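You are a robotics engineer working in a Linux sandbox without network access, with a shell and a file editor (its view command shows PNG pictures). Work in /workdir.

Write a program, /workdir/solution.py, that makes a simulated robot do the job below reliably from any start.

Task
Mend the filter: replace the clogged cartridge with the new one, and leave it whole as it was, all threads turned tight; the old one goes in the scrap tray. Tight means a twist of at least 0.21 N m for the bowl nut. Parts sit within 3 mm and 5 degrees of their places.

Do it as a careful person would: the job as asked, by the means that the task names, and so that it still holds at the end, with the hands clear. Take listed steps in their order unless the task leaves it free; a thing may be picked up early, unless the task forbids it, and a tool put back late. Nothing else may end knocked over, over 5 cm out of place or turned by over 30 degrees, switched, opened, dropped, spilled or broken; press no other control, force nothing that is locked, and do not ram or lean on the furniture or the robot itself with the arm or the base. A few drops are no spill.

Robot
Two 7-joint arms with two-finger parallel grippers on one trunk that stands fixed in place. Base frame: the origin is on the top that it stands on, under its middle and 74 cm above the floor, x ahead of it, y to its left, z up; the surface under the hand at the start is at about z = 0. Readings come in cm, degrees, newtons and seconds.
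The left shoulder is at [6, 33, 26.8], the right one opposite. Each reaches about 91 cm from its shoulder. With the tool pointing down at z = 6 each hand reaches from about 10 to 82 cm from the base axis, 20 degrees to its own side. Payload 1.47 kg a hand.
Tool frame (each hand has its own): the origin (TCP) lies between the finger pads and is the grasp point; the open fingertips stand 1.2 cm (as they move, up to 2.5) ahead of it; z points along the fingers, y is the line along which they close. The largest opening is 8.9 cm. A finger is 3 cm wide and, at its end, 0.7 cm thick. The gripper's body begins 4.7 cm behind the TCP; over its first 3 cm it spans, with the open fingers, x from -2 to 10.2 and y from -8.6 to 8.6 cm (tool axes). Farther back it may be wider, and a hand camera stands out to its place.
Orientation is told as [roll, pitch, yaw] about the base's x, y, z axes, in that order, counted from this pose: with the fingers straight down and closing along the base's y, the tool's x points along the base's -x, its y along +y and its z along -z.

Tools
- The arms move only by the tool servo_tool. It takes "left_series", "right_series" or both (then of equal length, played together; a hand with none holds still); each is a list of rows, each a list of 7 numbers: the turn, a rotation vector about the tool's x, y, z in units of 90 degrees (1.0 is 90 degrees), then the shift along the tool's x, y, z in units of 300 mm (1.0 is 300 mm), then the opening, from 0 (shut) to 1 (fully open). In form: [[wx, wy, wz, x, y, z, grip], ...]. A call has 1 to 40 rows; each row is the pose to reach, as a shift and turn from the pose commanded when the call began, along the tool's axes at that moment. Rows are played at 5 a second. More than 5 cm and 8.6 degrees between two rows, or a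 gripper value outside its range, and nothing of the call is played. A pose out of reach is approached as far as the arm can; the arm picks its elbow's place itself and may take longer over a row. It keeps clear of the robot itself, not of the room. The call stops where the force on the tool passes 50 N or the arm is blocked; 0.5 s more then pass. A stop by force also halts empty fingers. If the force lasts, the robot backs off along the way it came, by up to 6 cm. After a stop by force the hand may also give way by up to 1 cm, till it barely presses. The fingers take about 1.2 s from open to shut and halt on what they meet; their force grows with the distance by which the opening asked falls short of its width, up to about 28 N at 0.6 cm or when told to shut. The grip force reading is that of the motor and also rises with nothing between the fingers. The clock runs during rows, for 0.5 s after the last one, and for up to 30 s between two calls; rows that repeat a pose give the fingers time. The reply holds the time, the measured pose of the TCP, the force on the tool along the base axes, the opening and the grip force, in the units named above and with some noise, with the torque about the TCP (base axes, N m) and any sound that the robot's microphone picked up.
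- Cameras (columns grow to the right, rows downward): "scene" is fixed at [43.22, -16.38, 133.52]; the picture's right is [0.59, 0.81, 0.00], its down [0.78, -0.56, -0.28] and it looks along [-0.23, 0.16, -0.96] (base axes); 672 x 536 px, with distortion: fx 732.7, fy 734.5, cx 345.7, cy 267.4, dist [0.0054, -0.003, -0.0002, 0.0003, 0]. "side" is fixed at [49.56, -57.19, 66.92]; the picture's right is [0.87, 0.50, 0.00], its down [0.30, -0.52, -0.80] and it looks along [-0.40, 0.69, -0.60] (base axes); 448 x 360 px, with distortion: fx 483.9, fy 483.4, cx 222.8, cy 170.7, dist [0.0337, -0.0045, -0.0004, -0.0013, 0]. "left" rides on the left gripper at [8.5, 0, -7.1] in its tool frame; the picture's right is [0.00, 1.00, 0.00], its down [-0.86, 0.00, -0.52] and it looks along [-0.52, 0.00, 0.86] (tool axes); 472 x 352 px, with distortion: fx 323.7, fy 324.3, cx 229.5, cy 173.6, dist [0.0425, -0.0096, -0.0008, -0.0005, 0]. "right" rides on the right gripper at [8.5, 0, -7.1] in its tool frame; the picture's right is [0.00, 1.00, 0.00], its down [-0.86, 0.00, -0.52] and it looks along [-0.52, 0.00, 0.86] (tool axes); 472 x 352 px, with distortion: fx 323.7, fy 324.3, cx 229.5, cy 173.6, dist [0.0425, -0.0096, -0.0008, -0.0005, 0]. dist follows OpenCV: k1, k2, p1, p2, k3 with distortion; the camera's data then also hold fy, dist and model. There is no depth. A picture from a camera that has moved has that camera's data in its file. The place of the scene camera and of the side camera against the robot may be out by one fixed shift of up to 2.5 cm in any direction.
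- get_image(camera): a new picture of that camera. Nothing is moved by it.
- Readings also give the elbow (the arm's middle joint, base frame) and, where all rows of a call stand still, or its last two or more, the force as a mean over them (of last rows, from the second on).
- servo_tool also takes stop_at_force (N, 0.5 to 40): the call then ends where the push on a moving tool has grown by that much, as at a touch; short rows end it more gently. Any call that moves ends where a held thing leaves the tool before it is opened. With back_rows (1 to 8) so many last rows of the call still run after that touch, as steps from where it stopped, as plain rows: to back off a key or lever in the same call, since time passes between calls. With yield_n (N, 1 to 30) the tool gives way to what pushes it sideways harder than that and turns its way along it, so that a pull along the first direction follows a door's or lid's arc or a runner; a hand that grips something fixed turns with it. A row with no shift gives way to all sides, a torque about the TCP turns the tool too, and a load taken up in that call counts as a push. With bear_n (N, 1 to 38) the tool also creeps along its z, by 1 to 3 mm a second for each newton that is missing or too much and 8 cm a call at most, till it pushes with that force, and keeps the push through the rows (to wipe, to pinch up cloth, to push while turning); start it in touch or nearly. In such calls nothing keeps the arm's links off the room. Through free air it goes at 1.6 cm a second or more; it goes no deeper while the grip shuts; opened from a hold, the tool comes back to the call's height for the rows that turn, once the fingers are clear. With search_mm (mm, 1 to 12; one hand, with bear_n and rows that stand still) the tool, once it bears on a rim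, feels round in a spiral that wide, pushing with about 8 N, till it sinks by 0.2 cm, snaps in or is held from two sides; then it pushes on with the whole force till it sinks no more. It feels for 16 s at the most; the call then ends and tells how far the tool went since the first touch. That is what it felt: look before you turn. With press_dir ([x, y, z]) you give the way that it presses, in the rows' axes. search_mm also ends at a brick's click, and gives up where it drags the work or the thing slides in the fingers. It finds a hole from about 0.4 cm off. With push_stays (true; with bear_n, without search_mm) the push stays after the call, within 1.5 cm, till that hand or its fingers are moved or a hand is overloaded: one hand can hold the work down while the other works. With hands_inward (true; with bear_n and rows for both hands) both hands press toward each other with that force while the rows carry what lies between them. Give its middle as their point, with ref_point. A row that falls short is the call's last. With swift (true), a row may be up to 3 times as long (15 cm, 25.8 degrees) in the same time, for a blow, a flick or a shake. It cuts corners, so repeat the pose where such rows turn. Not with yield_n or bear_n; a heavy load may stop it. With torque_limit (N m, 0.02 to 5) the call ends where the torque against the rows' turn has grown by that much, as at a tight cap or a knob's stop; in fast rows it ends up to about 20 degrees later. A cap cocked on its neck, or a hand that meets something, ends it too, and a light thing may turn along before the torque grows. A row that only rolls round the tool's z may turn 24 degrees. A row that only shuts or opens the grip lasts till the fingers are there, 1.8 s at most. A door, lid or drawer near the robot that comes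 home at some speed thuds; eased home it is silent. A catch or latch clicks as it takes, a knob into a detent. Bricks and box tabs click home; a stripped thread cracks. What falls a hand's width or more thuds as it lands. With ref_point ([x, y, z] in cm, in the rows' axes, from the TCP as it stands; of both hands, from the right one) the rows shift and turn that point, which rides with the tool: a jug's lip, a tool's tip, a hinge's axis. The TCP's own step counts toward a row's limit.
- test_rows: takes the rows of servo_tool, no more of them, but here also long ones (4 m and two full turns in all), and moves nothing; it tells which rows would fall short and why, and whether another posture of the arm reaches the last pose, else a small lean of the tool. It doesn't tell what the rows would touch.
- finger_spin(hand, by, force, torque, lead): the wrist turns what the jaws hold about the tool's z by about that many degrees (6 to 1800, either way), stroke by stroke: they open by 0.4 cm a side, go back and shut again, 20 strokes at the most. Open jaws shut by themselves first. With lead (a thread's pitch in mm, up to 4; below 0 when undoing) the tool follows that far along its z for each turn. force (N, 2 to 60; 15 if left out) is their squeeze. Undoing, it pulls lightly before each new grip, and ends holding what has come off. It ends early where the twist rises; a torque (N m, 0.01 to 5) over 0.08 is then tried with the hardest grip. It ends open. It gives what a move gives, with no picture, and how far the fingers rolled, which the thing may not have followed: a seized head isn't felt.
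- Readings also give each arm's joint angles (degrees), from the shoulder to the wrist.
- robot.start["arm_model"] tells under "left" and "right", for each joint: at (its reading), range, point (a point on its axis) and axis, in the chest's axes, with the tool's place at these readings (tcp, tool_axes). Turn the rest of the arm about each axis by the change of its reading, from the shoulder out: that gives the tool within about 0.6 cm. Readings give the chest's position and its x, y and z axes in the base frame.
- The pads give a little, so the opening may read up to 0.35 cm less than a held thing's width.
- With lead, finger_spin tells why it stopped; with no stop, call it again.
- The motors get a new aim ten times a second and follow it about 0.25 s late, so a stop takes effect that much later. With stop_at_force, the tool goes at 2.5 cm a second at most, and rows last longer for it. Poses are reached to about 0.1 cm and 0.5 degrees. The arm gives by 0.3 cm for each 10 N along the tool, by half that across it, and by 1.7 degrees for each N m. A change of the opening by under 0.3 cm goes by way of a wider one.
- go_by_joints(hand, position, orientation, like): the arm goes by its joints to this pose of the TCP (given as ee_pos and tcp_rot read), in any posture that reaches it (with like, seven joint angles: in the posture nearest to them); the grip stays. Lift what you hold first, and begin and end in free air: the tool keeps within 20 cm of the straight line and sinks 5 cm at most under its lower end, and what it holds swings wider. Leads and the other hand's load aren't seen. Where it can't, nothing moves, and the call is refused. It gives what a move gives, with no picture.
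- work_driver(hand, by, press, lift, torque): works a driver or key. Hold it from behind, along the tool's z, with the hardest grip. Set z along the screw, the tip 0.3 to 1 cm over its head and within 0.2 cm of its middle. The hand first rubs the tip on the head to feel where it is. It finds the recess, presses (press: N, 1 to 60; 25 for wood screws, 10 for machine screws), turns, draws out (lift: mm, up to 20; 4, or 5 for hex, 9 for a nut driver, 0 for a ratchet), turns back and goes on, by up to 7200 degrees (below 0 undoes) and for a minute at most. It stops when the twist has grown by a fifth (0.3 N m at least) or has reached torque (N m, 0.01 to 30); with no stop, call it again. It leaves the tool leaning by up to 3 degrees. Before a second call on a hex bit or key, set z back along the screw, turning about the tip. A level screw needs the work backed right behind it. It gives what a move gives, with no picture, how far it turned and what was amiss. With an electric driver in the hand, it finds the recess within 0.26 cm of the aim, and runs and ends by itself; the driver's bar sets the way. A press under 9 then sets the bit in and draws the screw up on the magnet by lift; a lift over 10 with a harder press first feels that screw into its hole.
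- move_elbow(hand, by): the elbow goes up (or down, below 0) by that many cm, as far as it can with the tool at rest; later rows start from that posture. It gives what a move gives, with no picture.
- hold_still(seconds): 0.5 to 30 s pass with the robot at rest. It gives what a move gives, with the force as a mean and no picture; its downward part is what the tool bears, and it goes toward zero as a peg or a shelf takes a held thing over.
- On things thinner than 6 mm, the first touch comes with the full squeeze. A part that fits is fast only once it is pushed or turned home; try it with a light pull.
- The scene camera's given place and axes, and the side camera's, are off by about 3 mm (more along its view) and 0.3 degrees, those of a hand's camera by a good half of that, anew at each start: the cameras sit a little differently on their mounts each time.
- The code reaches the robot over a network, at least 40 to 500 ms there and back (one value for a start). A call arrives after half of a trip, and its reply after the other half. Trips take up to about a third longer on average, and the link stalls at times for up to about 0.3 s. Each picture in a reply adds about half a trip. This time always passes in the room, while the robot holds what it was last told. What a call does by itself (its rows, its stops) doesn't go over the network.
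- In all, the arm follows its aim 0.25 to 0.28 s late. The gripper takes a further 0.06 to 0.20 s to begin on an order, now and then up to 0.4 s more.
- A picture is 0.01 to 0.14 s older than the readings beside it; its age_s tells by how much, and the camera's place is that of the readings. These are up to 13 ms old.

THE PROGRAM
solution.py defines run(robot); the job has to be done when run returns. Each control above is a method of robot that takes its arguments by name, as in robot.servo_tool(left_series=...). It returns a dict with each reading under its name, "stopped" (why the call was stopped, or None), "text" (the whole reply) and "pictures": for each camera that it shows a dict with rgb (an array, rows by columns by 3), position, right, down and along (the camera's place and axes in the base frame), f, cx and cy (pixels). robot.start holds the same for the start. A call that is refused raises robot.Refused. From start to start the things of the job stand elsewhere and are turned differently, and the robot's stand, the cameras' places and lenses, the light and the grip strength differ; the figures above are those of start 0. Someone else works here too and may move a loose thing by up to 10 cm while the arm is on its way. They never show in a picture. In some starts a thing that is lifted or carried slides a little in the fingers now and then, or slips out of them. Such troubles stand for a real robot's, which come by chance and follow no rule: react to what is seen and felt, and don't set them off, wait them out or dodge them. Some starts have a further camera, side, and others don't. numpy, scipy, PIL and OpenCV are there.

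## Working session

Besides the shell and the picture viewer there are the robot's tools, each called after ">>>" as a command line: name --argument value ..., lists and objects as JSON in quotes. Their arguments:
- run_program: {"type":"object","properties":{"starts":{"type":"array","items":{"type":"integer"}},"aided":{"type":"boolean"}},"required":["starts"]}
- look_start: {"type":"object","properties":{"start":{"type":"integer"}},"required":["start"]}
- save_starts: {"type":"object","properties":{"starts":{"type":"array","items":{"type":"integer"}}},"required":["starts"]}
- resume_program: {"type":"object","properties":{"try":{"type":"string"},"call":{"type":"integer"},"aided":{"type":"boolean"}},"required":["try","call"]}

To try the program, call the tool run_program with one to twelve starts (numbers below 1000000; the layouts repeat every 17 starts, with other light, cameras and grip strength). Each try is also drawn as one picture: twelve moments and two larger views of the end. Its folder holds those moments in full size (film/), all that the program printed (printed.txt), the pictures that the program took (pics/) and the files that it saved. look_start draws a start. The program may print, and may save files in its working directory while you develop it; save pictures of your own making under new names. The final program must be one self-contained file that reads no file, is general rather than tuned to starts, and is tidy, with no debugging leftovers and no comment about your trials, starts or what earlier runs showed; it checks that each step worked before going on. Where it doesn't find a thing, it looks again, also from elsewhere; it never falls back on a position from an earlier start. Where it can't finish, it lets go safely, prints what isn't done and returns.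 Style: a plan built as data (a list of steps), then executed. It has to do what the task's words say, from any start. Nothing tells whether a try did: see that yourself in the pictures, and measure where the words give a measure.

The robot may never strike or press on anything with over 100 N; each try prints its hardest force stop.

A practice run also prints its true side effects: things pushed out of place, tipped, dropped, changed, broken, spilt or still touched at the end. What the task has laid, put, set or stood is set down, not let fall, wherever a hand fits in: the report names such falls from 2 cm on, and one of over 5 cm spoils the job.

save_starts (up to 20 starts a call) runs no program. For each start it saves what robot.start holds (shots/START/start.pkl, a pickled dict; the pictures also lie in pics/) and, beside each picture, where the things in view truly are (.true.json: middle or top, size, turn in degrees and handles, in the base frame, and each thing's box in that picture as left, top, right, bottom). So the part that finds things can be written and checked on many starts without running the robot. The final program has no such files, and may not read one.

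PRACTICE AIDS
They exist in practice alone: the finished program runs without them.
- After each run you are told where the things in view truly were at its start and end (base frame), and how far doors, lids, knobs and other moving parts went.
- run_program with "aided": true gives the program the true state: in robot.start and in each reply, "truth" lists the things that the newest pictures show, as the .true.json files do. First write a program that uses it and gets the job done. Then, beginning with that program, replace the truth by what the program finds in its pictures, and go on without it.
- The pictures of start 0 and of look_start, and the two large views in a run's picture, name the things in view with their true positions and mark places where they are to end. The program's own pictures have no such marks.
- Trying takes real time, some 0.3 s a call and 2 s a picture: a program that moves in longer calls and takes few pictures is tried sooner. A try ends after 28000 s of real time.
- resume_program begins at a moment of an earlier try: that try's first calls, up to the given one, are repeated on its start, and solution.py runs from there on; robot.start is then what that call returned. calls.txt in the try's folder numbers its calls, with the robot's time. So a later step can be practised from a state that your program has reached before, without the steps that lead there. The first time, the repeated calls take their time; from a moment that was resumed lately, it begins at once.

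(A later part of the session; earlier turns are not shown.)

```bash
cd /workdir && cat parts/50_job.py
```

```text
# ---------------------------------------------------------------- the job

FOLDS = [(-45, 120), (-30, 90), (-30, 120), (-15, 90)]      # joints 2 and 4 of a waiting arm
TIGHT, SNUG = 0.21, 0.33    # N m: the least twist that is asked for, and the twist that is aimed at


class Job:
    def __init__(self, robot):
        self.link, self.room = Link(robot), Room()
        self.eyes = Eyes(self.link, self.room)
        self.arms = [Arm(self.link, self.room, side) for side in SIDES]
        self.fitter = None      # the arm that works at the filter
        self.spin = 0           # how far its wrist can roll there, each way

    def holder(self, part):
        return next((arm for arm in self.arms if arm.held == part), None)

    # ---- getting about

    def sight_line(self, place, radius):
        return np.c_[np.linspace(place, self.eyes.overhead, 30), np.linspace(radius, 1, 30)]

    def park(self, arm, busy):
        """Folds an arm away from the busy spheres and from what the scene camera has to see."""
        roll = np.clip(arm.joints[6], -90, 90)
        options = np.array([arm.joints] + [[q1, q2, 0, q4, 0, 180 - q2 - q4, roll]
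                                           for q1 in range(-165, 166, 15) for q2, q4 in FOLDS])
        centres, radii, links = body_spheres(arm.side, options, arm.width)
        centres, radii = centres[:, links >= 2], radii[links >= 2]
        crowding = np.maximum(12 - sphere_gaps(centres, radii, busy).min(1), 0)
        cost = 0.1 * crowding ** 2 + 0.5 * crowding + norm(options - arm.joints, axis=1) / 150
        for place in self.room.places():
            cost += np.clip(-sphere_gaps(centres, radii, self.sight_line(place, 7)).min(1) / 4, 0, 1.5)
        cost[1:] += 1 + 100 * (arm.gaps(options[1:], arm.width) < TRAVEL_GAPS + 1.5).any(1)
        cost[0] += 6 * (arm.pos[2] < 25)
        for k in np.argsort(cost)[:4]:
            if path := arm.route(options[k]) if k else [arm.joints]:
                return arm.follow(path)

    def go(self, arm, stance):
        """Takes an arm to the first pose of a stance, with the other arm out of the way."""
        if not stance:
            raise Setback(f"the {arm.side} arm cannot reach there")
        sweep = np.vstack([np.linspace(arm.joints, stance.joints[0], 5), stance.joints[1:]])
        centres, radii, _ = body_spheres(arm.side, sweep, FULL_OPENING)
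        self.park(self.arms[arm is self.arms[0]], np.c_[centres.reshape(-1, 3), np.tile(radii, len(sweep))])
        path = arm.route(stance.joints[0]) or arm.route(stance.joints[0], care=0.7)
        try:
            if not path:
                raise NoWay(f"there is no clear way for the {arm.side} arm")
            arm.follow(path)
        except NoWay:
            arm.dead_ends.append(stance.joints[0])
            raise

    def off_axis(self, point):
        return norm((point - self.room.plate.origin)[:2]) if self.room.plate else np.inf

    def back_off(self):
        """After a setback: lets things come to rest, doubts their places, and raises the hands that are low."""
        self.link.call("hold_still", seconds=2)
        for pose in self.room.loose.values():
            pose.rough = True
        for arm in self.arms:
            if arm.held in self.room.fitted:
                arm.open_to(opening_for(arm.held))
            elif arm.width < 1:
                arm.open_to(1.5)
            height = over_rod(BOWL) if self.off_axis(arm.pos) < 5 else BOWL.height + HOVER
            if arm.pos[2] < height - 0.5:
                arm.line(at_height(arm.aim[0], height), step=0.8, stop_at_force=15)

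    def let_go(self):
        """Sets down whatever the hands still hold, and takes them clear."""
        for arm in self.arms:
            with suppress(TROUBLES):
                if arm.held:
                    self.lay_by(arm, [arm])
            with suppress(TROUBLES):
                if arm.held:
                    arm.line(at_height(arm.aim[0], 2.5), step=0.4, stop_at_force=3)
                    arm.open_to(FULL_OPENING)
        with suppress(TROUBLES):
            self.back_off()
            self.stand_clear()

    def stand_clear(self):
        for arm in self.arms:
            if self.room.plate:
                self.park(arm, np.array([[*self.room.plate.origin, 15]]))

    # ---- looking

    def look_at(self, point, distance, part=None):
        """Turns a hand's camera on a point, along a wide open line if it can be; gives that arm, or None."""
        sights = [(self.room.sight_gap(point, pos + rot @ CAMERA, part), [(pos, rot)])
                  for pos, rot in looking_at(point, distance)]
        for least in (min(0.6, max(map(first, sights)) - 0.3), -0.45):
            choices = [poses for gap, poses in sights if gap > least]
            options = [(stance.cost, arm, stance) for arm in self.arms
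                       if not arm.held and (stance := arm.stance(choices, FULL_OPENING)) and stance.cost < 15]
            for _, arm, stance in sorted(options, key=first):
                with suppress(NoWay):
                    self.go(arm, stance)
                    arm.open_to(FULL_OPENING)
                    return arm
        return None

    def search(self, found, near, sweeps=20):
        """Looks till found() holds: with all cameras, with the arms folded away, then from place to place."""
        room = self.room
        spots = square(at_height(near, 2), 66, 3)
        odds = np.exp(-norm(spots - near, axis=1) / 15)
        if room.tray:
            odds *= (room.edge_gap(spots) > 0) & (room.gaps(spots) > 0)

        def looks():
            yield from product(self.eyes.fixed + [arm.side for arm in self.arms if not arm.held], [CLEARLY])
            for arm in self.arms:
                self.park(arm, self.sight_line(near, 10))
            for enough, camera in product((CLEARLY, FAINTLY), self.eyes.fixed):
                yield camera, enough
            for _ in range(sweeps):
                spot = spots[odds.argmax()]
                odds[norm(spots - spot, axis=1) < 7] *= 0.3
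                if arm := self.look_at(spot, 32 if room.leaflet else 50):
                    yield arm.side, CLEARLY

        for camera, enough in looks():
            view = self.eyes.survey(camera, enough=enough)
            if found():
                return True
            for k in np.flatnonzero(view.shows(spots[:, None] + square(0, 3, 3)).all(1) & (odds > 0.05 * odds.max())):
                if not room.hides(spots[k], view.origin):
                    odds[k] *= 0.15 if view.depth(spots[k]) < 45 else 0.85
        return False

    def find_filter(self):
        room, near = self.room, self.eyes.middle
        if not (self.search(lambda: room.leaflet, near, 0) or self.search(lambda: room.tray, near)):
            raise Setback("they were not seen")
        for camera in list(self.eyes.unaligned):
            self.eyes.survey(camera)

    def find(self, part):
        """Makes sure where a part is that no hand holds: on the rod, askew on the filter, or on the bench."""
        room, hunches = self.room, []
        near = room.loose[part].centre if part in room.loose else room.lost.get(part, room.plate.origin)
        if part not in (*room.fitted, *room.loose, *room.lost):
            room.lose(part, near)
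        elif part in room.lost and self.fitter and self.off_axis(near) < 6:
            if self.look_on_rod(part):
                room.fitted.add(part)
                del room.lost[part]
            hunches = [Pose(room.place_of(part).centre + UP, UP, rough=True)] * 2
        for _ in range(14):
            if part in room.lost and hunches:
                room.enter(part, hunches.pop())
            if part in room.lost and not self.search(lambda: part in room.loose, near):
                break
            if part in room.fitted or not room.loose[part].rough:
                return
            arm = self.look_at(room.loose[part].centre, 19, part)
            if not arm:
                self.eyes.dismiss(part, room.loose[part])
            elif not self.eyes.locate(arm.side, part):
                arm.dead_ends.append(arm.joints)
        room.lose(part, room.plate.origin)
        raise Setback(f"the {part.name} was not found")

    def choose_fitter(self):
        room, options = self.room, []
        for arm in self.arms:
            arm.home = None
            errands = [self.best_grasp(NEW, room.loose[NEW], [arm])[0], self.best_put(arm, OLD, self.tray_rests())[0]]
            for spin in (75, 45):
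                stance = arm.stance(along_rod(NUT, square_hold(NUT), room.place_of(NUT)), FULL_OPENING, NUT, spin)
                if stance:
                    options.append((stance.cost + np.minimum(errands, 5).mean() - spin / 20, arm, stance, spin))
        if not options:
            raise Setback("no arm reaches the filter")
        _, self.fitter, self.fitter.home, self.spin = min(options, key=first)

    def measure_filter(self):
        """Finds the filter's axis with the camera of the arm that will work there: roughly, then from all round."""
        for turns, heights in (([0], [4]), ([-1, 0, 1], [1, 4])):
            self.choose_fitter()
            arm, grasp, views = self.fitter, self.fitter.home.poses[-1][0], []
            self.go(arm, arm.home)
            arm.open_to(FULL_OPENING)
            for turn, height in product(turns, heights):
                arm.line(grasp + height * UP, self.wrist_at(turn * self.spin))
                arm.shift(0)
                views.append(self.eyes.view(arm.side))
            self.eyes.measure_nut(arm.side, views)

    def go_over_rod(self, part):
        arm = self.fitter
        if part == NUT:
            return self.go(arm, arm.home)
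        choices = along_rod(part, square_hold(part), self.room.place_of(part))
        self.go(arm, arm.stance(choices, opening_for(part), part))

    def look_on_rod(self, part):
        self.go_over_rod(part)
        self.fitter.open_to(opening_for(part))
        return self.eyes.on_rod(self.fitter.side, part)

    # ---- taking

    def best_grasp(self, part, pose, takers):
        """The cost, arm, hold and stance of the best way to take a loose part; by one of the takers if it can be."""
        best = np.inf, None, None, None
        ways = [pose] if pose.end or len(part.ends) > 1 else [pose, Pose(pose.centre, -pose.axis)]
        for rank, holds in enumerate(holds_for(part, pose)):
            for arm, hold in product(sorted(self.arms, key=lambda arm: arm not in takers), holds):
                detour = 20 * rank + 10 * (arm not in takers)
                if detour < best[0]:
                    choices = reaching([found for way in ways for found in tool_poses(hold, way)])
                    if stance := arm.stance(choices, opening_for(part, hold), part):
                        best = min(best, (stance.cost + detour, arm, hold, stance), key=first)
        return best

    def grip(self, arm, part, hold, centre):
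        arm.trim()
        arm.open_to(0)
        if not -0.45 < arm.width - grip_width(part, hold) < 0.25:
            arm.open_to(opening_for(part, hold))
            self.room.lose(part, centre)
            raise Setback(f"the fingers missed the {part.name}")
        arm.held, arm.span = part, arm.width
        arm.hold = Pose((centre - arm.pos) @ arm.rot * [1, 0, 1], hold.axis)
        arm.dead_ends.clear()
        self.room.loose.pop(part, None)

    def check_hold(self, arm):
        arm.hold = self.eyes.in_hand(arm.side, arm.held, arm.hold) or arm.hold

    def pick_up(self, part, takers):
        """Takes a loose part; leaves off where it is no longer as it was seen."""
        planned = self.room.loose[part]
        _, arm, hold, stance = self.best_grasp(part, planned, takers)
        if not arm:
            raise Setback(f"the {part.name} is out of reach")
        arm.open_to(opening_for(part, hold))
        self.go(arm, stance)
        arm.dead_ends.append(stance.joints[0])
        for distance in (3.2, 0):
            pose = planned if planned.aloft else self.eyes.locate(arm.side, part)
            if not pose or not pose.resembles(planned, part):
                arm.line(*stance.poses[0])
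                return
            rot = about("z", pose.turn_from(planned)) @ stance.poses[0][1]
            pos = pose.centre - rot @ (hold.centre + distance * UP)
            if arm.line(pos, rot, step=0.5, stop_at_force=5) and norm(arm.pos - pos) > 0.4:
                raise Setback(f"the fingers met something on their way to the {part.name}")
        self.grip(arm, part, hold, pose.centre)
        if arm.shift((HOVER + 3 * pose.aloft) * UP, step=0.5, stop_at_force=15):
            raise Setback(f"the {part.name} caught on something")
        self.check_hold(arm)

    def take_off(self, part):
        """Takes the topmost part off the rod."""
        arm, room = self.fitter, self.room
        foot = self.look_on_rod(part) or part.seat
        grasp = at_height(room.plate.origin, foot + part.height / 2 + part.grip)
        if arm.line(grasp, step=0.5, stop_at_force=6):
            raise Setback(f"the fingers met something on their way to the {part.name}")
        if part == NUT:
            self.unscrew(foot)
        else:
            self.grip(arm, part, square_hold(part), grasp - part.grip * UP)
        if arm.line(at_height(arm.aim[0], over_rod(part)), step=0.5, stop_at_force=15):
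            arm.line(grasp, step=0.3, stop_at_force=4)
            raise Setback(f"the {part.name} does not come off")
        room.fitted.remove(part)
        self.check_hold(arm)

    def fetch(self, part, takers, suits=is_square):
        """Gets a part into the hand of one of the takers, laying it by and taking it anew till the hold suits."""
        for _ in range(16):
            arm = self.holder(part)
            if arm in takers and suits(arm.hold):
                return arm
            if arm:
                self.lay_by(arm, takers)
                continue
            self.find(part)
            if part in self.room.fitted:
                self.take_off(part)
            else:
                self.pick_up(part, takers)
        raise Setback(f"the {part.name} could not be picked up")

    # ---- putting down

    def best_put(self, arm, part, rests, takers=()):
        """The cost, rest and stance of the best way to put a part down; if takers are named, for one of them."""
        best = np.inf, None, None
        hold = arm.hold if arm.held == part else square_hold(part)
        for tried, (cost, rest) in enumerate(sorted(rests, key=first)):
            if cost + 1 + bool(takers) + tried / 5 > best[0]:
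                break
            if stance := arm.stance(lowering(tool_poses(hold, rest)), opening_for(part, hold), part):
                cost += stance.cost + (self.best_grasp(part, rest, takers)[0] if takers else 0)
                best = min(best, (cost, rest, stance), key=first)
        return best

    def bare_spots(self, part):
        """Bare places near the filter, each with a cost."""
        room, spots = self.room, []
        grid = square(room.plate.origin, 40, 2)
        feet = np.vstack([self.link.spheres(side)[:(BODY_LINK < 2).sum()] for side in SIDES] + [MAST])
        space = np.minimum.reduce([room.gaps(grid + 2 * UP), room.edge_gap(grid) - 4,
                                   sphere_gaps(grid[None], 0, feet)[0] - 2])
        cost = norm(grid - room.plate.origin, axis=1) / 6 + 0.15 * np.maximum(11 - space, 0) ** 2
        cost[(space < part.radius + 2.5) | (room.floor_at(grid) > 0)] = np.inf
        while cost.min() < np.inf and len(spots) < 30:
            spots.append((cost.min(), grid[cost.argmin()]))
            cost[norm(grid - spots[-1][1], axis=1) < 6] = np.inf
        return spots

    def tray_rests(self):
        room = self.room
        spots = [(norm(offset), room.tray.to_base(offset)) for offset in product((0, -3.5, 3.5), (0, -1.5, 1.5), [0])]
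        return [(cost, room.standing(OLD, spot)) for cost, spot in spots] + [
            (cost + 5, room.lying(OLD, spot, room.tray.yaw + yaw)) for cost, spot in spots for yaw in range(0, 360, 45)]

    def set_down(self, arm, rest):
        """Lowers the held part from over its rest till it touches, and lets go."""
        part = arm.held
        self.check_hold(arm)
        pos, rot = arm.pose_for(rest)
        arm.line(pos + HOVER * UP, rot)
        if arm.line(pos + 0.7 * UP, step=0.5, stop_at_force=4):
            raise Setback(f"something is in the way of the {part.name}")
        arm.line(pos - 0.5 * UP, step=0.12, stop_at_force=2.5)
        self.room.loose[part] = rest
        arm.open_to(opening_for(part, arm.hold))
        arm.shift(-3 * rot[:, 2], step=0.6)
        arm.line(at_height(pos - HOVER * rot[:, 2], pos[2] + HOVER), step=1.2)
        self.eyes.locate(arm.side, part)

    def lay_by(self, arm, takers):
        """Sets the held part on a bare place that the takers reach, as near to upright as its hold allows."""
        part, room = arm.held, self.room
        self.eyes.survey("scene")
        spots = self.bare_spots(part)
        upright, inverted = ([(cost, room.standing(part, spot, end)) for cost, spot in spots] for end in (1, -1))
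        lying = [(cost, room.lying(part, spot, yaw)) for cost, spot in spots for yaw in range(0, 360, 30)]
        for rests in (upright, lying, inverted):
            _, rest, stance = self.best_put(arm, part, rests, takers)
            if rest:
                self.go(arm, stance)
                return self.set_down(arm, rest)
        raise Setback(f"there is no free place for the {part.name}")

    def set_aside(self, part):
        for _ in range(3):
            if not self.holder(part):
                self.find(part)
                if part in self.room.loose and not self.room.loose[part].aloft:
                    return
            self.lay_by(self.fetch(part, self.arms, bool), [self.fitter])
        raise Setback("it does not stay on the bench")

    def scrap(self, part):
        room = self.room
        for _ in range(5):
            self.eyes.survey("scene")
            if not self.holder(part):
                self.find(part)
                if part in room.loose and room.tray.covers(room.loose[part].centre, TRAY_HALF - 0.5):
                    return
            costs = [self.best_put(arm, part, self.tray_rests())[0] for arm in self.arms]
            arm = self.fetch(part, [arm for arm, cost in zip(self.arms, costs) if cost <= min(costs) + 8], bool)
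            _, rest, stance = self.best_put(arm, part, self.tray_rests())
            self.go(arm, stance)
            self.eyes.survey(arm.side, arm.load())
            if room.tray.covers(rest.centre, TRAY_HALF - 3.5):
                self.set_down(arm, rest)
                self.eyes.survey(arm.side)
        raise Setback("it is not in the tray")

    def fit(self, part):
        """Lowers a part over the rod to where it rests."""
        arm, room = self.fetch(part, [self.fitter]), self.room
        foot = THREAD_START if part == NUT else part.seat
        rest = Pose(at_height(room.plate.origin, foot + part.height / 2), UP)

        def is_home():
            return arm.pos[2] < arm.pose_for(rest)[0][2] + 0.3

        self.go_over_rod(part)
        for clearance in (2, 0.7):
            self.check_hold(arm)
            pos, rot = arm.pose_for(rest)
            arm.line(pos + (ROD_TOP + clearance - foot) * UP, rot, step=0.5, stop_at_force=5)
        arm.trim()
        for _ in range(3):
            if not arm.line(at_height(arm.aim[0], min(arm.aim[0][2], pos[2] + 2)), step=0.4, stop_at_force=4):
                arm.line(at_height(arm.aim[0], pos[2] - 0.5), step=0.12, stop_at_force=3)
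            if not is_home():
                self.check_hold(arm)
            if is_home():
                break
            arm.feel_in()
        else:
            self.back_off()
            self.lay_by(arm, [arm])
            raise Setback(f"the {part.name} did not go home")
        room.fitted.add(part)
        arm.open_to(opening_for(part))
        arm.line(at_height(arm.aim[0], ROD_TOP + 5), step=1.2)
        if not self.eyes.on_rod(arm.side, part):
            room.lose(part, rest.centre)
            raise Setback(f"the {part.name} does not show on the rod")

    # ---- the thread

    def wrist_at(self, angle):
        """The tool's rotation over the nut, turned clockwise by an angle from the middle of its range."""
        return self.fitter.home.poses[-1][1] @ about("z", angle)

    def wrist_angle(self):
        return Rotation.from_matrix(self.wrist_at(0).T @ self.fitter.aim[1]).as_rotvec(degrees=True)[2]

    def grip_nut(self, foot, angle):
        arm = self.fitter
        arm.open_to(opening_for(NUT))
        centre = at_height(self.room.plate.origin, foot + NUT.height / 2)
        arm.line(arm.aim[0], arm.aim[1] @ about("z", angle - self.wrist_angle()), turn=22)
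        arm.line(centre + NUT.grip * UP, self.wrist_at(angle), step=0.5, stop_at_force=6)
        self.grip(arm, NUT, square_hold(NUT), centre)

    def unscrew(self, foot):
        """Turns the nut up its thread, stroke by stroke, till a light pull lifts it."""
        arm, rise = self.fitter, THREAD_PITCH * self.spin / 180
        for _ in range(int(1 / rise)):
            self.grip_nut(foot, self.spin)
            arm.line(arm.aim[0] + rise * UP, self.wrist_at(-self.spin), turn=22)
            foot = min(foot + rise, THREAD_START)
            if not arm.shift(0.7 * UP, step=0.12, stop_at_force=3 if foot < THREAD_START else 6):
                return
        raise Setback("the bowl nut does not come off its thread")

    def tighten(self):
        """Turns the nut down its thread, stroke by stroke, till it meets the bowl and is drawn tight."""
        arm, sink = self.fitter, THREAD_PITCH * self.spin / 180
        if NUT not in self.room.fitted:
            self.fit(NUT)
        foot = min(self.look_on_rod(NUT) or THREAD_START, THREAD_START)
        for _ in range(int(1 / sink)):
            self.grip_nut(foot, -self.spin)
            foot = max(foot - sink, NUT.seat)
            met = arm.line(arm.aim[0] - sink * UP, self.wrist_at(self.spin), turn=12, torque_limit=0.12)
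            if met and self.draw_tight(foot):
                break
        else:
            self.take_off(NUT)
            raise Setback("it does not take its thread")
        arm.open_to(opening_for(NUT))
        arm.line(at_height(arm.aim[0], over_rod(NUT)), step=1)
        if (self.eyes.on_rod(arm.side, NUT) or ROD_TOP) > NUT.seat + 0.3:
            raise Setback("it does not sit on the bowl")

    def draw_tight(self, foot):
        """Turns the nut on by a few degrees at a time; tells whether two readings of its twist show it tight."""
        arm, twists = self.fitter, [0.0]
        self.grip_nut(foot, (self.wrist_angle() + self.spin) % 30 - self.spin)
        for step in range(20):
            arm.line(arm.aim[0], self.wrist_at(self.wrist_angle() + 3))
            twists = sorted(twists + [arm.twist])
            if twists[-2] > SNUG or (step > 7 and twists[-2] < 0.08):
                break
        tight = twists[-2] > (TIGHT + SNUG) / 2
        if tight:
            print(f"The bowl nut took a twist of {twists[-2]:.2f} N m.")
        return tight


PLAN = [
    ("find the filter and the scrap tray", Job.find_filter),
    ("find the new cartridge", Job.find, NEW),
    ("measure where the filter stands", Job.measure_filter),
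    ("unscrew the bowl nut and set it aside", Job.set_aside, NUT),
    ("lift off the bowl and set it aside", Job.set_aside, BOWL),
    ("put the clogged cartridge in the scrap tray", Job.scrap, OLD),
    ("fit the new cartridge", Job.fit, NEW),
    ("fit the bowl", Job.fit, BOWL),
    ("set the bowl nut on its thread", Job.fit, NUT),
    ("turn the bowl nut tight", Job.tighten),
    ("take the hands clear", Job.stand_clear),
]


def carry_out(job, title, action, *arguments):
    """Tries one step of the plan a few times; tells whether it worked."""
    for _ in range(6):
        try:
            action(job, *arguments)
            return True
        except TROUBLES as trouble:
            print(f"Trying to {title}: {trouble}.")
        with suppress(TROUBLES):
            job.back_off()
    return False


def run(robot):
    job = Job(robot)
    for done, step in enumerate(PLAN):
        if not carry_out(job, *step):
            job.let_go()
            print("Not done:", "; ".join(map(first, PLAN[done:])))
            return
    print("The filter is mended, and the clogged cartridge is in the scrap tray.")
```

>>> run_program --starts '[403,404,405,406,407,408,409,410,411,412,413,414]'

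```text
start 403: the program ran to its end; ended at 696 s after 517 calls; force stops 0; side effects: none; picture: runs/030_start403/film.png
truly, at the start (base frame, cm): new cartridge middle [2.0, -17.4, 2.8], turned -26.0 degrees; filter bowl middle [9.0, -5.0, 7.2], turned -90.0 degrees; bowl nut middle [9.0, -5.0, 11.2], turned -90.0 degrees; clogged cartridge middle [9.0, -5.0, 6.8], turned -90.0 degrees; scrap top [10.0, 17.0, 0.4], turned -90.0 degrees; vacuum filter leaflet middle [40.9, -9.6, 13.3], turned -107.0 degrees
truly, at the end (base frame, cm): new cartridge middle [9.0, -5.0, 6.8], turned -51.0 degrees; filter bowl middle [9.1, -5.0, 7.2], turned -90.0 degrees; bowl nut middle [9.0, -5.0, 11.2], turned -14.0 degrees; clogged cartridge middle [10.0, 17.2, 3.2], turned -20.0 degrees; scrap top [10.0, 17.0, 0.4], turned -90.0 degrees; scrap tray middle [10.0, 17.0, 1.8], turned -90.0 degrees; vacuum filter leaflet middle [40.9, -9.6, 13.3], turned -107.0 degrees
The bowl nut took a twist of 0.34 N m.
The filter is mended, and the clogged cartridge is in the scrap tray.

start 404: the program ran to its end; ended at 562 s after 384 calls; force stops 0; side effects: none; picture: runs/030_start404/film.png
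truly, at the start (base frame, cm): new cartridge middle [30.0, 24.1, 2.8], turned 134.0 degrees; filter bowl middle [16.0, 10.0, 7.2], turned 90.0 degrees; bowl nut middle [16.0, 10.0, 11.2], turned 90.0 degrees; clogged cartridge middle [16.0, 10.0, 6.8], turned 90.0 degrees; scrap top [15.0, -12.0, 0.4], turned 90.0 degrees; scrap tray middle [15.0, -12.0, 1.8], turned 90.0 degrees
truly, at the end (base frame, cm): new cartridge middle [16.1, 10.0, 6.8], turned 88.0 degrees; filter bowl middle [16.1, 9.9, 7.2], turned 100.0 degrees; bowl nut middle [16.0, 10.0, 11.2], turned 57.0 degrees; clogged cartridge middle [15.2, -12.1, 3.2], turned 96.0 degrees; scrap top [15.0, -12.0, 0.4], turned 90.0 degrees
The bowl nut took a twist of 0.35 N m.
The filter is mended, and the clogged cartridge is in the scrap tray.

start 405: the program ran to its end; ended at 688 s after 425 calls; force stops 0; side effects: none; picture: runs/030_start405/film.png
truly, at the start (base frame, cm): new cartridge middle [19.8, -44.4, 2.8], turned -165.0 degrees; filter bowl middle [19.0, -25.0, 7.2], turned -90.0 degrees; bowl nut middle [19.0, -25.0, 11.2], turned -90.0 degrees; clogged cartridge middle [19.0, -25.0, 6.8], turned -90.0 degrees; scrap top [20.0, -3.0, 0.4], turned -90.0 degrees; vacuum filter leaflet middle [46.0, -33.4, 13.3], turned -92.0 degrees; scrap tray middle [20.0, -3.0, 1.8], turned -90.0 degrees
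truly, at the end (base frame, cm): new cartridge middle [19.0, -25.0, 6.8], turned -141.0 degrees; filter bowl middle [19.0, -25.0, 7.2], turned -90.0 degrees; bowl nut middle [19.0, -25.0, 11.2], turned -109.0 degrees; clogged cartridge middle [20.0, -2.9, 3.2], turned -70.0 degrees; scrap top [20.0, -3.0, 0.4], turned -90.0 degrees
The bowl nut took a twist of 0.34 N m.
The filter is mended, and the clogged cartridge is in the scrap tray.

start 406: the program ran to its end; ended at 746 s after 403 calls; force stops 0; side effects: none; picture: runs/030_start406/film.png
truly, at the start (base frame, cm): new cartridge middle [35.8, 20.6, 2.8], turned 31.0 degrees; filter bowl middle [45.0, 11.0, 7.2], turned 180.0 degrees; bowl nut middle [45.0, 11.0, 11.2], turned 180.0 degrees; clogged cartridge middle [45.0, 11.0, 6.8], turned 180.0 degrees; scrap top [67.0, 10.0, 0.4], turned 180.0 degrees; vacuum filter leaflet middle [40.2, -13.9, 13.3], turned 176.0 degrees; scrap tray middle [67.0, 10.0, 1.8], turned 180.0 degrees
truly, at the end (base frame, cm): new cartridge middle [45.0, 11.1, 6.8], turned 6.0 degrees; filter bowl middle [45.1, 11.0, 7.2], turned -170.0 degrees; bowl nut middle [45.0, 11.0, 11.2], turned 151.0 degrees; clogged cartridge middle [67.2, 9.9, 3.2], turned -161.0 degrees; scrap top [67.0, 10.0, 0.4], turned 180.0 degrees; vacuum filter leaflet middle [40.2, -13.9, 13.3], turned 176.0 degrees
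The bowl nut took a twist of 0.36 N m.
The filter is mended, and the clogged cartridge is in the scrap tray.

start 407: the program ran to its end; ended at 751 s after 548 calls; force stops 0; side effects: none; picture: runs/030_start407/film.png
truly, at the start (base frame, cm): new cartridge middle [26.6, -54.4, 2.8], turned 100.0 degrees; filter bowl middle [19.0, -25.0, 7.2], turned -90.0 degrees; bowl nut middle [19.0, -25.0, 11.2], turned -90.0 degrees; clogged cartridge middle [19.0, -25.0, 6.8], turned -90.0 degrees; scrap top [20.0, -3.0, 0.4], turned -90.0 degrees; vacuum filter leaflet middle [46.0, -19.2, 13.3], turned -86.0 degrees; scrap tray middle [20.0, -3.0, 1.8], turned -90.0 degrees
truly, at the end (base frame, cm): new cartridge middle [18.9, -25.0, 6.8], turned 144.0 degrees; filter bowl middle [19.1, -25.0, 7.2], turned -112.0 degrees; bowl nut middle [19.0, -25.0, 11.2], turned 33.0 degrees; clogged cartridge middle [20.3, -2.8, 3.2], turned -80.0 degrees; scrap top [20.0, -3.0, 0.4], turned -90.0 degrees
The bowl nut took a twist of 0.34 N m.
The filter is mended, and the clogged cartridge is in the scrap tray.

start 408: the program ran to its end; ended at 574 s after 393 calls; force stops 0; side effects: none; picture: runs/030_start408/film.png
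truly, at the start (base frame, cm): new cartridge middle [10.3, 20.6, 2.8], turned -147.0 degrees; filter bowl middle [16.0, 5.0, 7.2], turned 90.0 degrees; bowl nut middle [16.0, 5.0, 11.2], turned 90.0 degrees; clogged cartridge middle [16.0, 5.0, 6.8], turned 90.0 degrees; scrap top [15.0, -17.0, 0.4], turned 90.0 degrees; scrap tray middle [15.0, -17.0, 1.8], turned 90.0 degrees
truly, at the end (base frame, cm): new cartridge middle [16.0, 4.9, 6.8], turned 84.0 degrees; filter bowl middle [16.0, 4.9, 7.2], turned 90.0 degrees; bowl nut middle [16.0, 5.0, 11.2], turned 94.0 degrees; clogged cartridge middle [14.9, -17.2, 3.2], turned 90.0 degrees; scrap top [15.0, -17.0, 0.4], turned 90.0 degrees
The bowl nut took a twist of 0.36 N m.
The filter is mended, and the clogged cartridge is in the scrap tray.

start 409: the program ran to its end; ended at 899 s after 518 calls; force stops 0; side effects: none; picture: runs/030_start409/film.png
truly, at the start (base frame, cm): new cartridge middle [20.5, 7.3, 2.8], turned 99.0 degrees; filter bowl middle [45.0, 11.0, 7.2], turned 180.0 degrees; bowl nut middle [45.0, 11.0, 11.2], turned 180.0 degrees; clogged cartridge middle [45.0, 11.0, 6.8], turned 180.0 degrees; scrap top [67.0, 10.0, 0.4], turned 180.0 degrees; vacuum filter leaflet middle [57.3, -23.8, 13.3], turned -170.0 degrees
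truly, at the end (base frame, cm): new cartridge middle [44.9, 11.0, 6.8], turned 155.0 degrees; filter bowl middle [45.0, 11.1, 7.2], turned -134.0 degrees; bowl nut middle [45.0, 11.0, 11.2], turned 172.0 degrees; clogged cartridge middle [67.3, 9.9, 3.2], turned -165.0 degrees; scrap top [67.0, 10.0, 0.4], turned 180.0 degrees
Trying to fit the bowl: the filter bowl slipped out of the fingers.
The bowl nut took a twist of 0.34 N m.
The filter is mended, and the clogged cartridge is in the scrap tray.

start 410: the program ran to its end; ended at 624 s after 391 calls; force stops 0; side effects: none; picture: runs/030_start410/film.png
truly, at the start (base frame, cm): new cartridge middle [22.2, 27.6, 2.8], turned 173.0 degrees; filter bowl middle [16.0, 15.0, 7.2], turned 90.0 degrees; bowl nut middle [16.0, 15.0, 11.2], turned 90.0 degrees; clogged cartridge middle [16.0, 15.0, 6.8], turned 90.0 degrees; scrap top [15.0, -7.0, 0.4], turned 90.0 degrees
truly, at the end (base frame, cm): new cartridge middle [16.0, 15.1, 6.8], turned 178.0 degrees; filter bowl middle [16.0, 15.1, 7.2], turned 70.0 degrees; bowl nut middle [16.0, 15.0, 11.2], turned -132.0 degrees; clogged cartridge middle [15.0, -7.3, 3.2], turned 35.0 degrees; scrap top [15.0, -7.0, 0.4], turned 90.0 degrees; scrap tray middle [15.0, -7.0, 1.8], turned 90.0 degrees
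The bowl nut took a twist of 0.36 N m.
The filter is mended, and the clogged cartridge is in the scrap tray.

start 411: the program ran to its end; ended at 634 s after 415 calls; force stops 0; side effects: none; picture: runs/030_start411/film.png
truly, at the start (base frame, cm): new cartridge middle [37.0, -37.6, 2.8], turned -125.0 degrees; filter bowl middle [19.0, -25.0, 7.2], turned -90.0 degrees; bowl nut middle [19.0, -25.0, 11.2], turned -90.0 degrees; clogged cartridge middle [19.0, -25.0, 6.8], turned -90.0 degrees; scrap top [20.0, -3.0, 0.4], turned -90.0 degrees; vacuum filter leaflet middle [57.5, -21.6, 13.3], turned -79.0 degrees; scrap tray middle [20.0, -3.0, 1.8], turned -90.0 degrees
truly, at the end (base frame, cm): new cartridge middle [19.1, -25.0, 6.8], turned -116.0 degrees; filter bowl middle [19.1, -25.0, 7.2], turned -113.0 degrees; bowl nut middle [19.0, -25.0, 11.2], turned -74.0 degrees; clogged cartridge middle [20.2, -2.9, 3.2], turned -60.0 degrees; scrap top [20.0, -3.0, 0.4], turned -90.0 degrees
The bowl nut took a twist of 0.34 N m.
The filter is mended, and the clogged cartridge is in the scrap tray.

start 412: the program ran to its end; ended at 2237 s after 956 calls; force stops 0; side effects: none; picture: runs/030_start412/film.png
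truly, at the start (base frame, cm): new cartridge middle [20.5, -46.8, 2.8], turned -43.0 degrees; filter bowl middle [24.0, -30.0, 7.2], turned -90.0 degrees; bowl nut middle [24.0, -30.0, 11.2], turned -90.0 degrees; clogged cartridge middle [24.0, -30.0, 6.8], turned -90.0 degrees; scrap top [25.0, -8.0, 0.4], turned -90.0 degrees; vacuum filter leaflet middle [51.0, -42.7, 13.3], turned -79.0 degrees; scrap tray middle [25.0, -8.0, 1.8], turned -90.0 degrees
truly, at the end (base frame, cm): new cartridge middle [20.5, -46.8, 2.8], turned -43.0 degrees; filter bowl middle [70.7, 27.3, 9.8], turned -23.0 degrees; bowl nut middle [10.0, -16.0, 0.9], turned -29.0 degrees; clogged cartridge middle [24.0, -30.0, 6.8], turned -90.0 degrees; scrap top [25.0, -8.0, 0.4], turned -90.0 degrees
Trying to lift off the bowl and set it aside: the filter bowl slipped out of the fingers.
Trying to lift off the bowl and set it aside: the filter bowl was not found.
Trying to lift off the bowl and set it aside: the filter bowl was not found.
Trying to lift off the bowl and set it aside: the filter bowl was not found.
Trying to lift off the bowl and set it aside: the filter bowl was not found.
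Trying to lift off the bowl and set it aside: the filter bowl was not found.
Not done: lift off the bowl and set it aside; put the clogged cartridge in the scrap tray; fit the new cartridge; fit the bowl; set the bowl nut on its thread; turn the bowl nut tight; take the hands clear

start 413: the program ran to its end; ended at 562 s after 386 calls; force stops 0; side effects: none; picture: runs/030_start413/film.png
truly, at the start (base frame, cm): new cartridge middle [44.2, 18.0, 2.8], turned -141.0 degrees; filter bowl middle [45.0, 11.0, 7.2], turned 180.0 degrees; bowl nut middle [45.0, 11.0, 11.2], turned 180.0 degrees; clogged cartridge middle [45.0, 11.0, 6.8], turned 180.0 degrees; scrap top [67.0, 10.0, 0.4], turned 180.0 degrees; vacuum filter leaflet middle [56.5, -16.7, 13.3], turned 164.0 degrees
truly, at the end (base frame, cm): new cartridge middle [45.0, 10.9, 6.8], turned -160.0 degrees; filter bowl middle [45.0, 11.1, 7.2], turned -170.0 degrees; bowl nut middle [45.0, 11.0, 11.2], turned 139.0 degrees; clogged cartridge middle [67.1, 9.9, 3.2], turned -161.0 degrees; scrap top [67.0, 10.0, 0.4], turned 180.0 degrees; vacuum filter leaflet middle [56.5, -16.7, 13.3], turned 164.0 degrees
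The bowl nut took a twist of 0.34 N m.
The filter is mended, and the clogged cartridge is in the scrap tray.

start 414: the program ran to its end; ended at 599 s after 397 calls; force stops 0; side effects: none; picture: runs/030_start414/film.png
truly, at the start (base frame, cm): new cartridge middle [27.2, 23.1, 2.8], turned 1.0 degrees; filter bowl middle [45.0, 11.0, 7.2], turned 180.0 degrees; bowl nut middle [45.0, 11.0, 11.2], turned 180.0 degrees; clogged cartridge middle [45.0, 11.0, 6.8], turned 180.0 degrees; scrap top [67.0, 10.0, 0.4], turned 180.0 degrees; vacuum filter leaflet middle [36.9, -11.7, 13.3], turned 177.0 degrees
truly, at the end (base frame, cm): new cartridge middle [44.9, 11.0, 6.8], turned -34.0 degrees; filter bowl middle [45.1, 10.9, 7.2], turned -170.0 degrees; bowl nut middle [45.0, 11.0, 11.2], turned 160.0 degrees; clogged cartridge middle [67.1, 10.2, 3.2], turned -161.0 degrees; scrap top [67.0, 10.0, 0.4], turned 180.0 degrees
The bowl nut took a twist of 0.37 N m.
The filter is mended, and the clogged cartridge is in the scrap tray.
```

View /workdir/runs/030_start412/film.png

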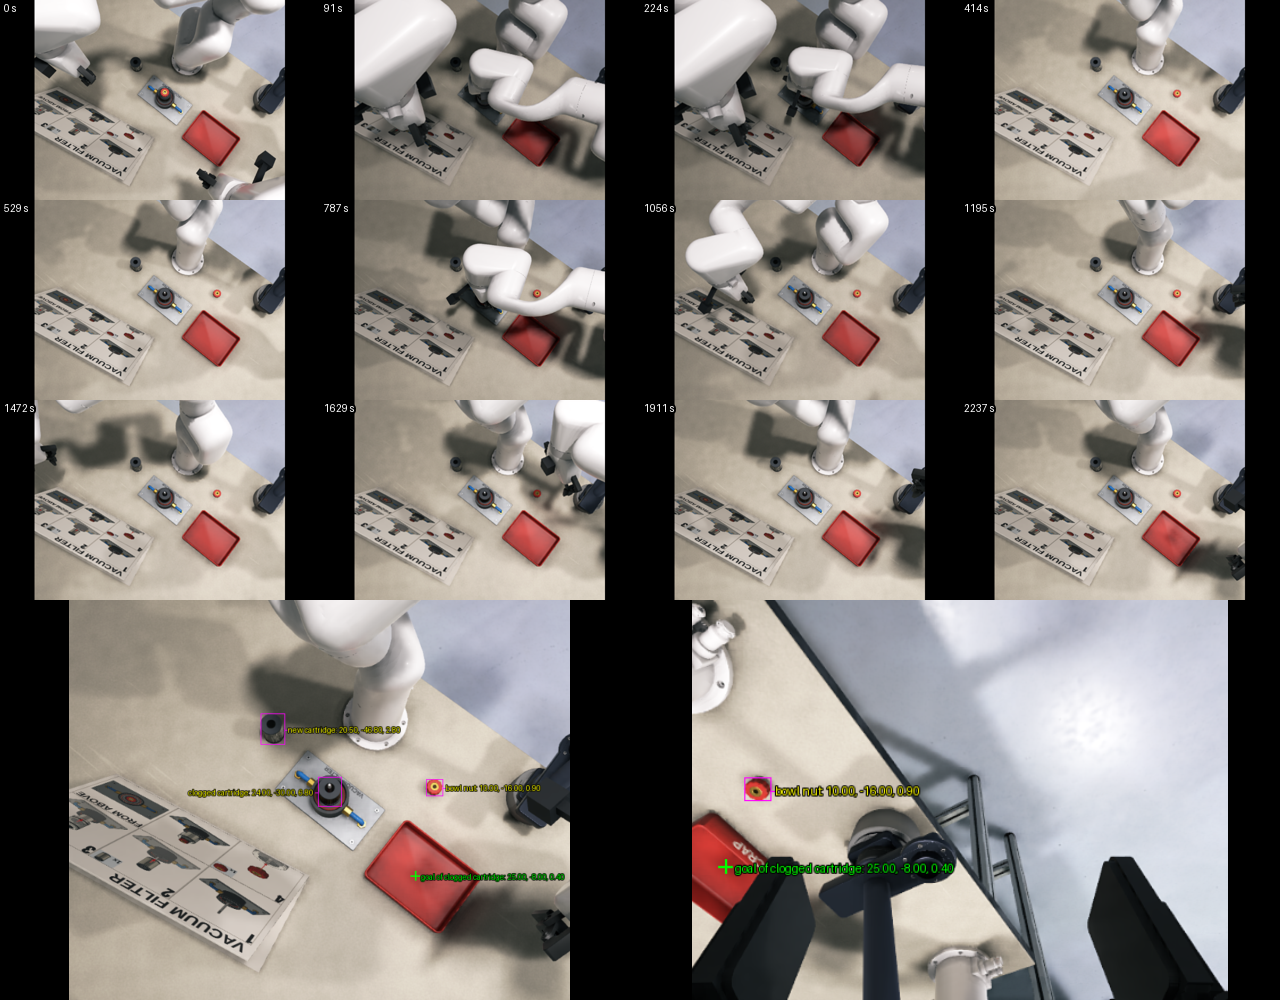

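```bash
cd /workdir/runs/030_start412 && ls | head; ls film; ls pics | wc -l; cat printed.txt; sed -n 95,175p calls.txt | cut -c1-220
```

```text
calls.txt
film
film.png
pics
printed.txt
solution.py
00_0s.png
01_91s.png
02_224s.png
03_414s.png
04_529s.png
05_787s.png
06_1056s.png
07_1195s.png
08_1472s.png
09_1629s.png
10_1911s.png
11_2237s.png
430
Trying to lift off the bowl and set it aside: the filter bowl slipped out of the fingers.
Trying to lift off the bowl and set it aside: the filter bowl was not found.
Trying to lift off the bowl and set it aside: the filter bowl was not found.
Trying to lift off the bowl and set it aside: the filter bowl was not found.
Trying to lift off the bowl and set it aside: the filter bowl was not found.
Trying to lift off the bowl and set it aside: the filter bowl was not found.
Not done: lift off the bowl and set it aside; put the clogged cartridge in the scrap tray; fit the new cartridge; fit the bowl; set the bowl nut on its thread; turn the bowl nut tight; take the hands clear
95 156.2 s servo_tool
96 157.3 s servo_tool
97 158.3 s servo_tool
98 160.2 s servo_tool
99 162.7 s servo_tool
100 163.9 s servo_tool
101 165.6 s servo_tool
102 167.9 s servo_tool
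103 169.0 s servo_tool
104 170.1 s servo_tool
105 171.8 s servo_tool
106 174.1 s servo_tool
107 175.7 s servo_tool
108 177.3 s servo_tool
109 179.6 s servo_tool
110 180.7 s servo_tool
111 181.8 s servo_tool
112 183.6 s servo_tool
113 186.1 s servo_tool
114 187.7 s servo_tool
115 189.3 s servo_tool
116 191.8 s servo_tool
117 192.9 s servo_tool
118 193.9 s servo_tool
119 195.6 s servo_tool
120 197.9 s servo_tool
121 199.1 s servo_tool
122 200.8 s servo_tool
123 203.1 s servo_tool
124 204.2 s servo_tool
125 205.3 s servo_tool
126 207.0 s servo_tool
127 209.2 s servo_tool
128 210.7 s servo_tool
129 212.3 s servo_tool
130 214.6 s servo_tool
131 215.7 s servo_tool
132 216.8 s servo_tool
133 218.5 s servo_tool
134 220.8 s servo_tool
135 222.2 s servo_tool
136 223.7 s servo_tool
137 226.0 s servo_tool
138 227.1 s servo_tool
139 228.8 s servo_tool
140 231.0 s servo_tool
141 233.1 s servo_tool
142 235.2 s servo_tool
143 235.5 s get_image
144 237.1 s get_image
145 242.2 s go_by_joints
146 243.7 s go_by_joints
147 245.3 s go_by_joints
148 246.8 s go_by_joints
149 248.5 s go_by_joints
150 250.1 s go_by_joints
151 251.5 s go_by_joints
152 251.9 s get_image
153 253.2 s servo_tool
154 256.7 s servo_tool
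155 259.2 s servo_tool
156 260.7 s servo_tool
157 262.8 s servo_tool
158 264.4 s servo_tool
159 264.8 s get_image
160 267.1 s go_by_joints
161 268.8 s go_by_joints
162 270.5 s servo_tool
163 270.9 s get_image
164 276.2 s servo_tool
165 278.4 s servo_tool
166 283.4 s servo_tool
167 283.8 s get_image
168 284.4 s get_image
169 286.8 s go_by_joints
170 289.7 s hold_still
171 290.1 s get_image
172 296.7 s get_image
173 307.2 s get_image
174 315.0 s get_image
175 322.7 s go_by_joints
```

```bash
cd /workdir/runs/030_start412 && ls pics | grep png | sed -n 15,50p | tr '\n' ' '; cat /workdir/mont.py
```

```text
043_left.png 047_left.png 1001_left.png 1010_right.png 173_left.png 175_scene.png 184_left.png 192_left.png 196_left.png 201_left.png 202_scene.png 205_scene.png 206_side.png 207_left.png 209_right.png 213_scene.png 214_side.png 215_scene.png 216_side.png 221_left.png 222_scene.png 223_side.png 226_left.png 227_scene.png 228_side.png 232_left.png 233_scene.png 234_side.png 235_left.png 236_right.png 241_scene.png 242_side.png 243_scene.png 244_side.png 248_left.png 249_scene.png import sys,cv2,numpy as np
def mont(ims,cols,out,scale=1):
    h=max(i.shape[0] for i in ims);w=max(i.shape[1] for i in ims)
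    rows=(len(ims)+cols-1)//cols
    M=np.zeros((rows*h,cols*w,3),np.uint8)
    for k,i in enumerate(ims): M[k//cols*h:k//cols*h+i.shape[0],k%cols*w:k%cols*w+i.shape[1]]=i
    if scale!=1: M=cv2.resize(M,None,fx=scale,fy=scale,interpolation=cv2.INTER_CUBIC if scale>1 else cv2.INTER_AREA)
    cv2.imwrite(out,M)
if __name__=='__main__':
    mont([cv2.imread(f) for f in sys.argv[4:]],int(sys.argv[2]),sys.argv[1],float(sys.argv[3]))
```

```bash
cd /workdir/runs/030_start412/pics && python3 /workdir/mont.py /workdir/v/a.png 3 0.7 201_left.png 202_scene.png 205_scene.png 206_side.png 207_left.png 209_right.png 213_scene.png 214_side.png 1001_left.png
```

```text
(no output)
```

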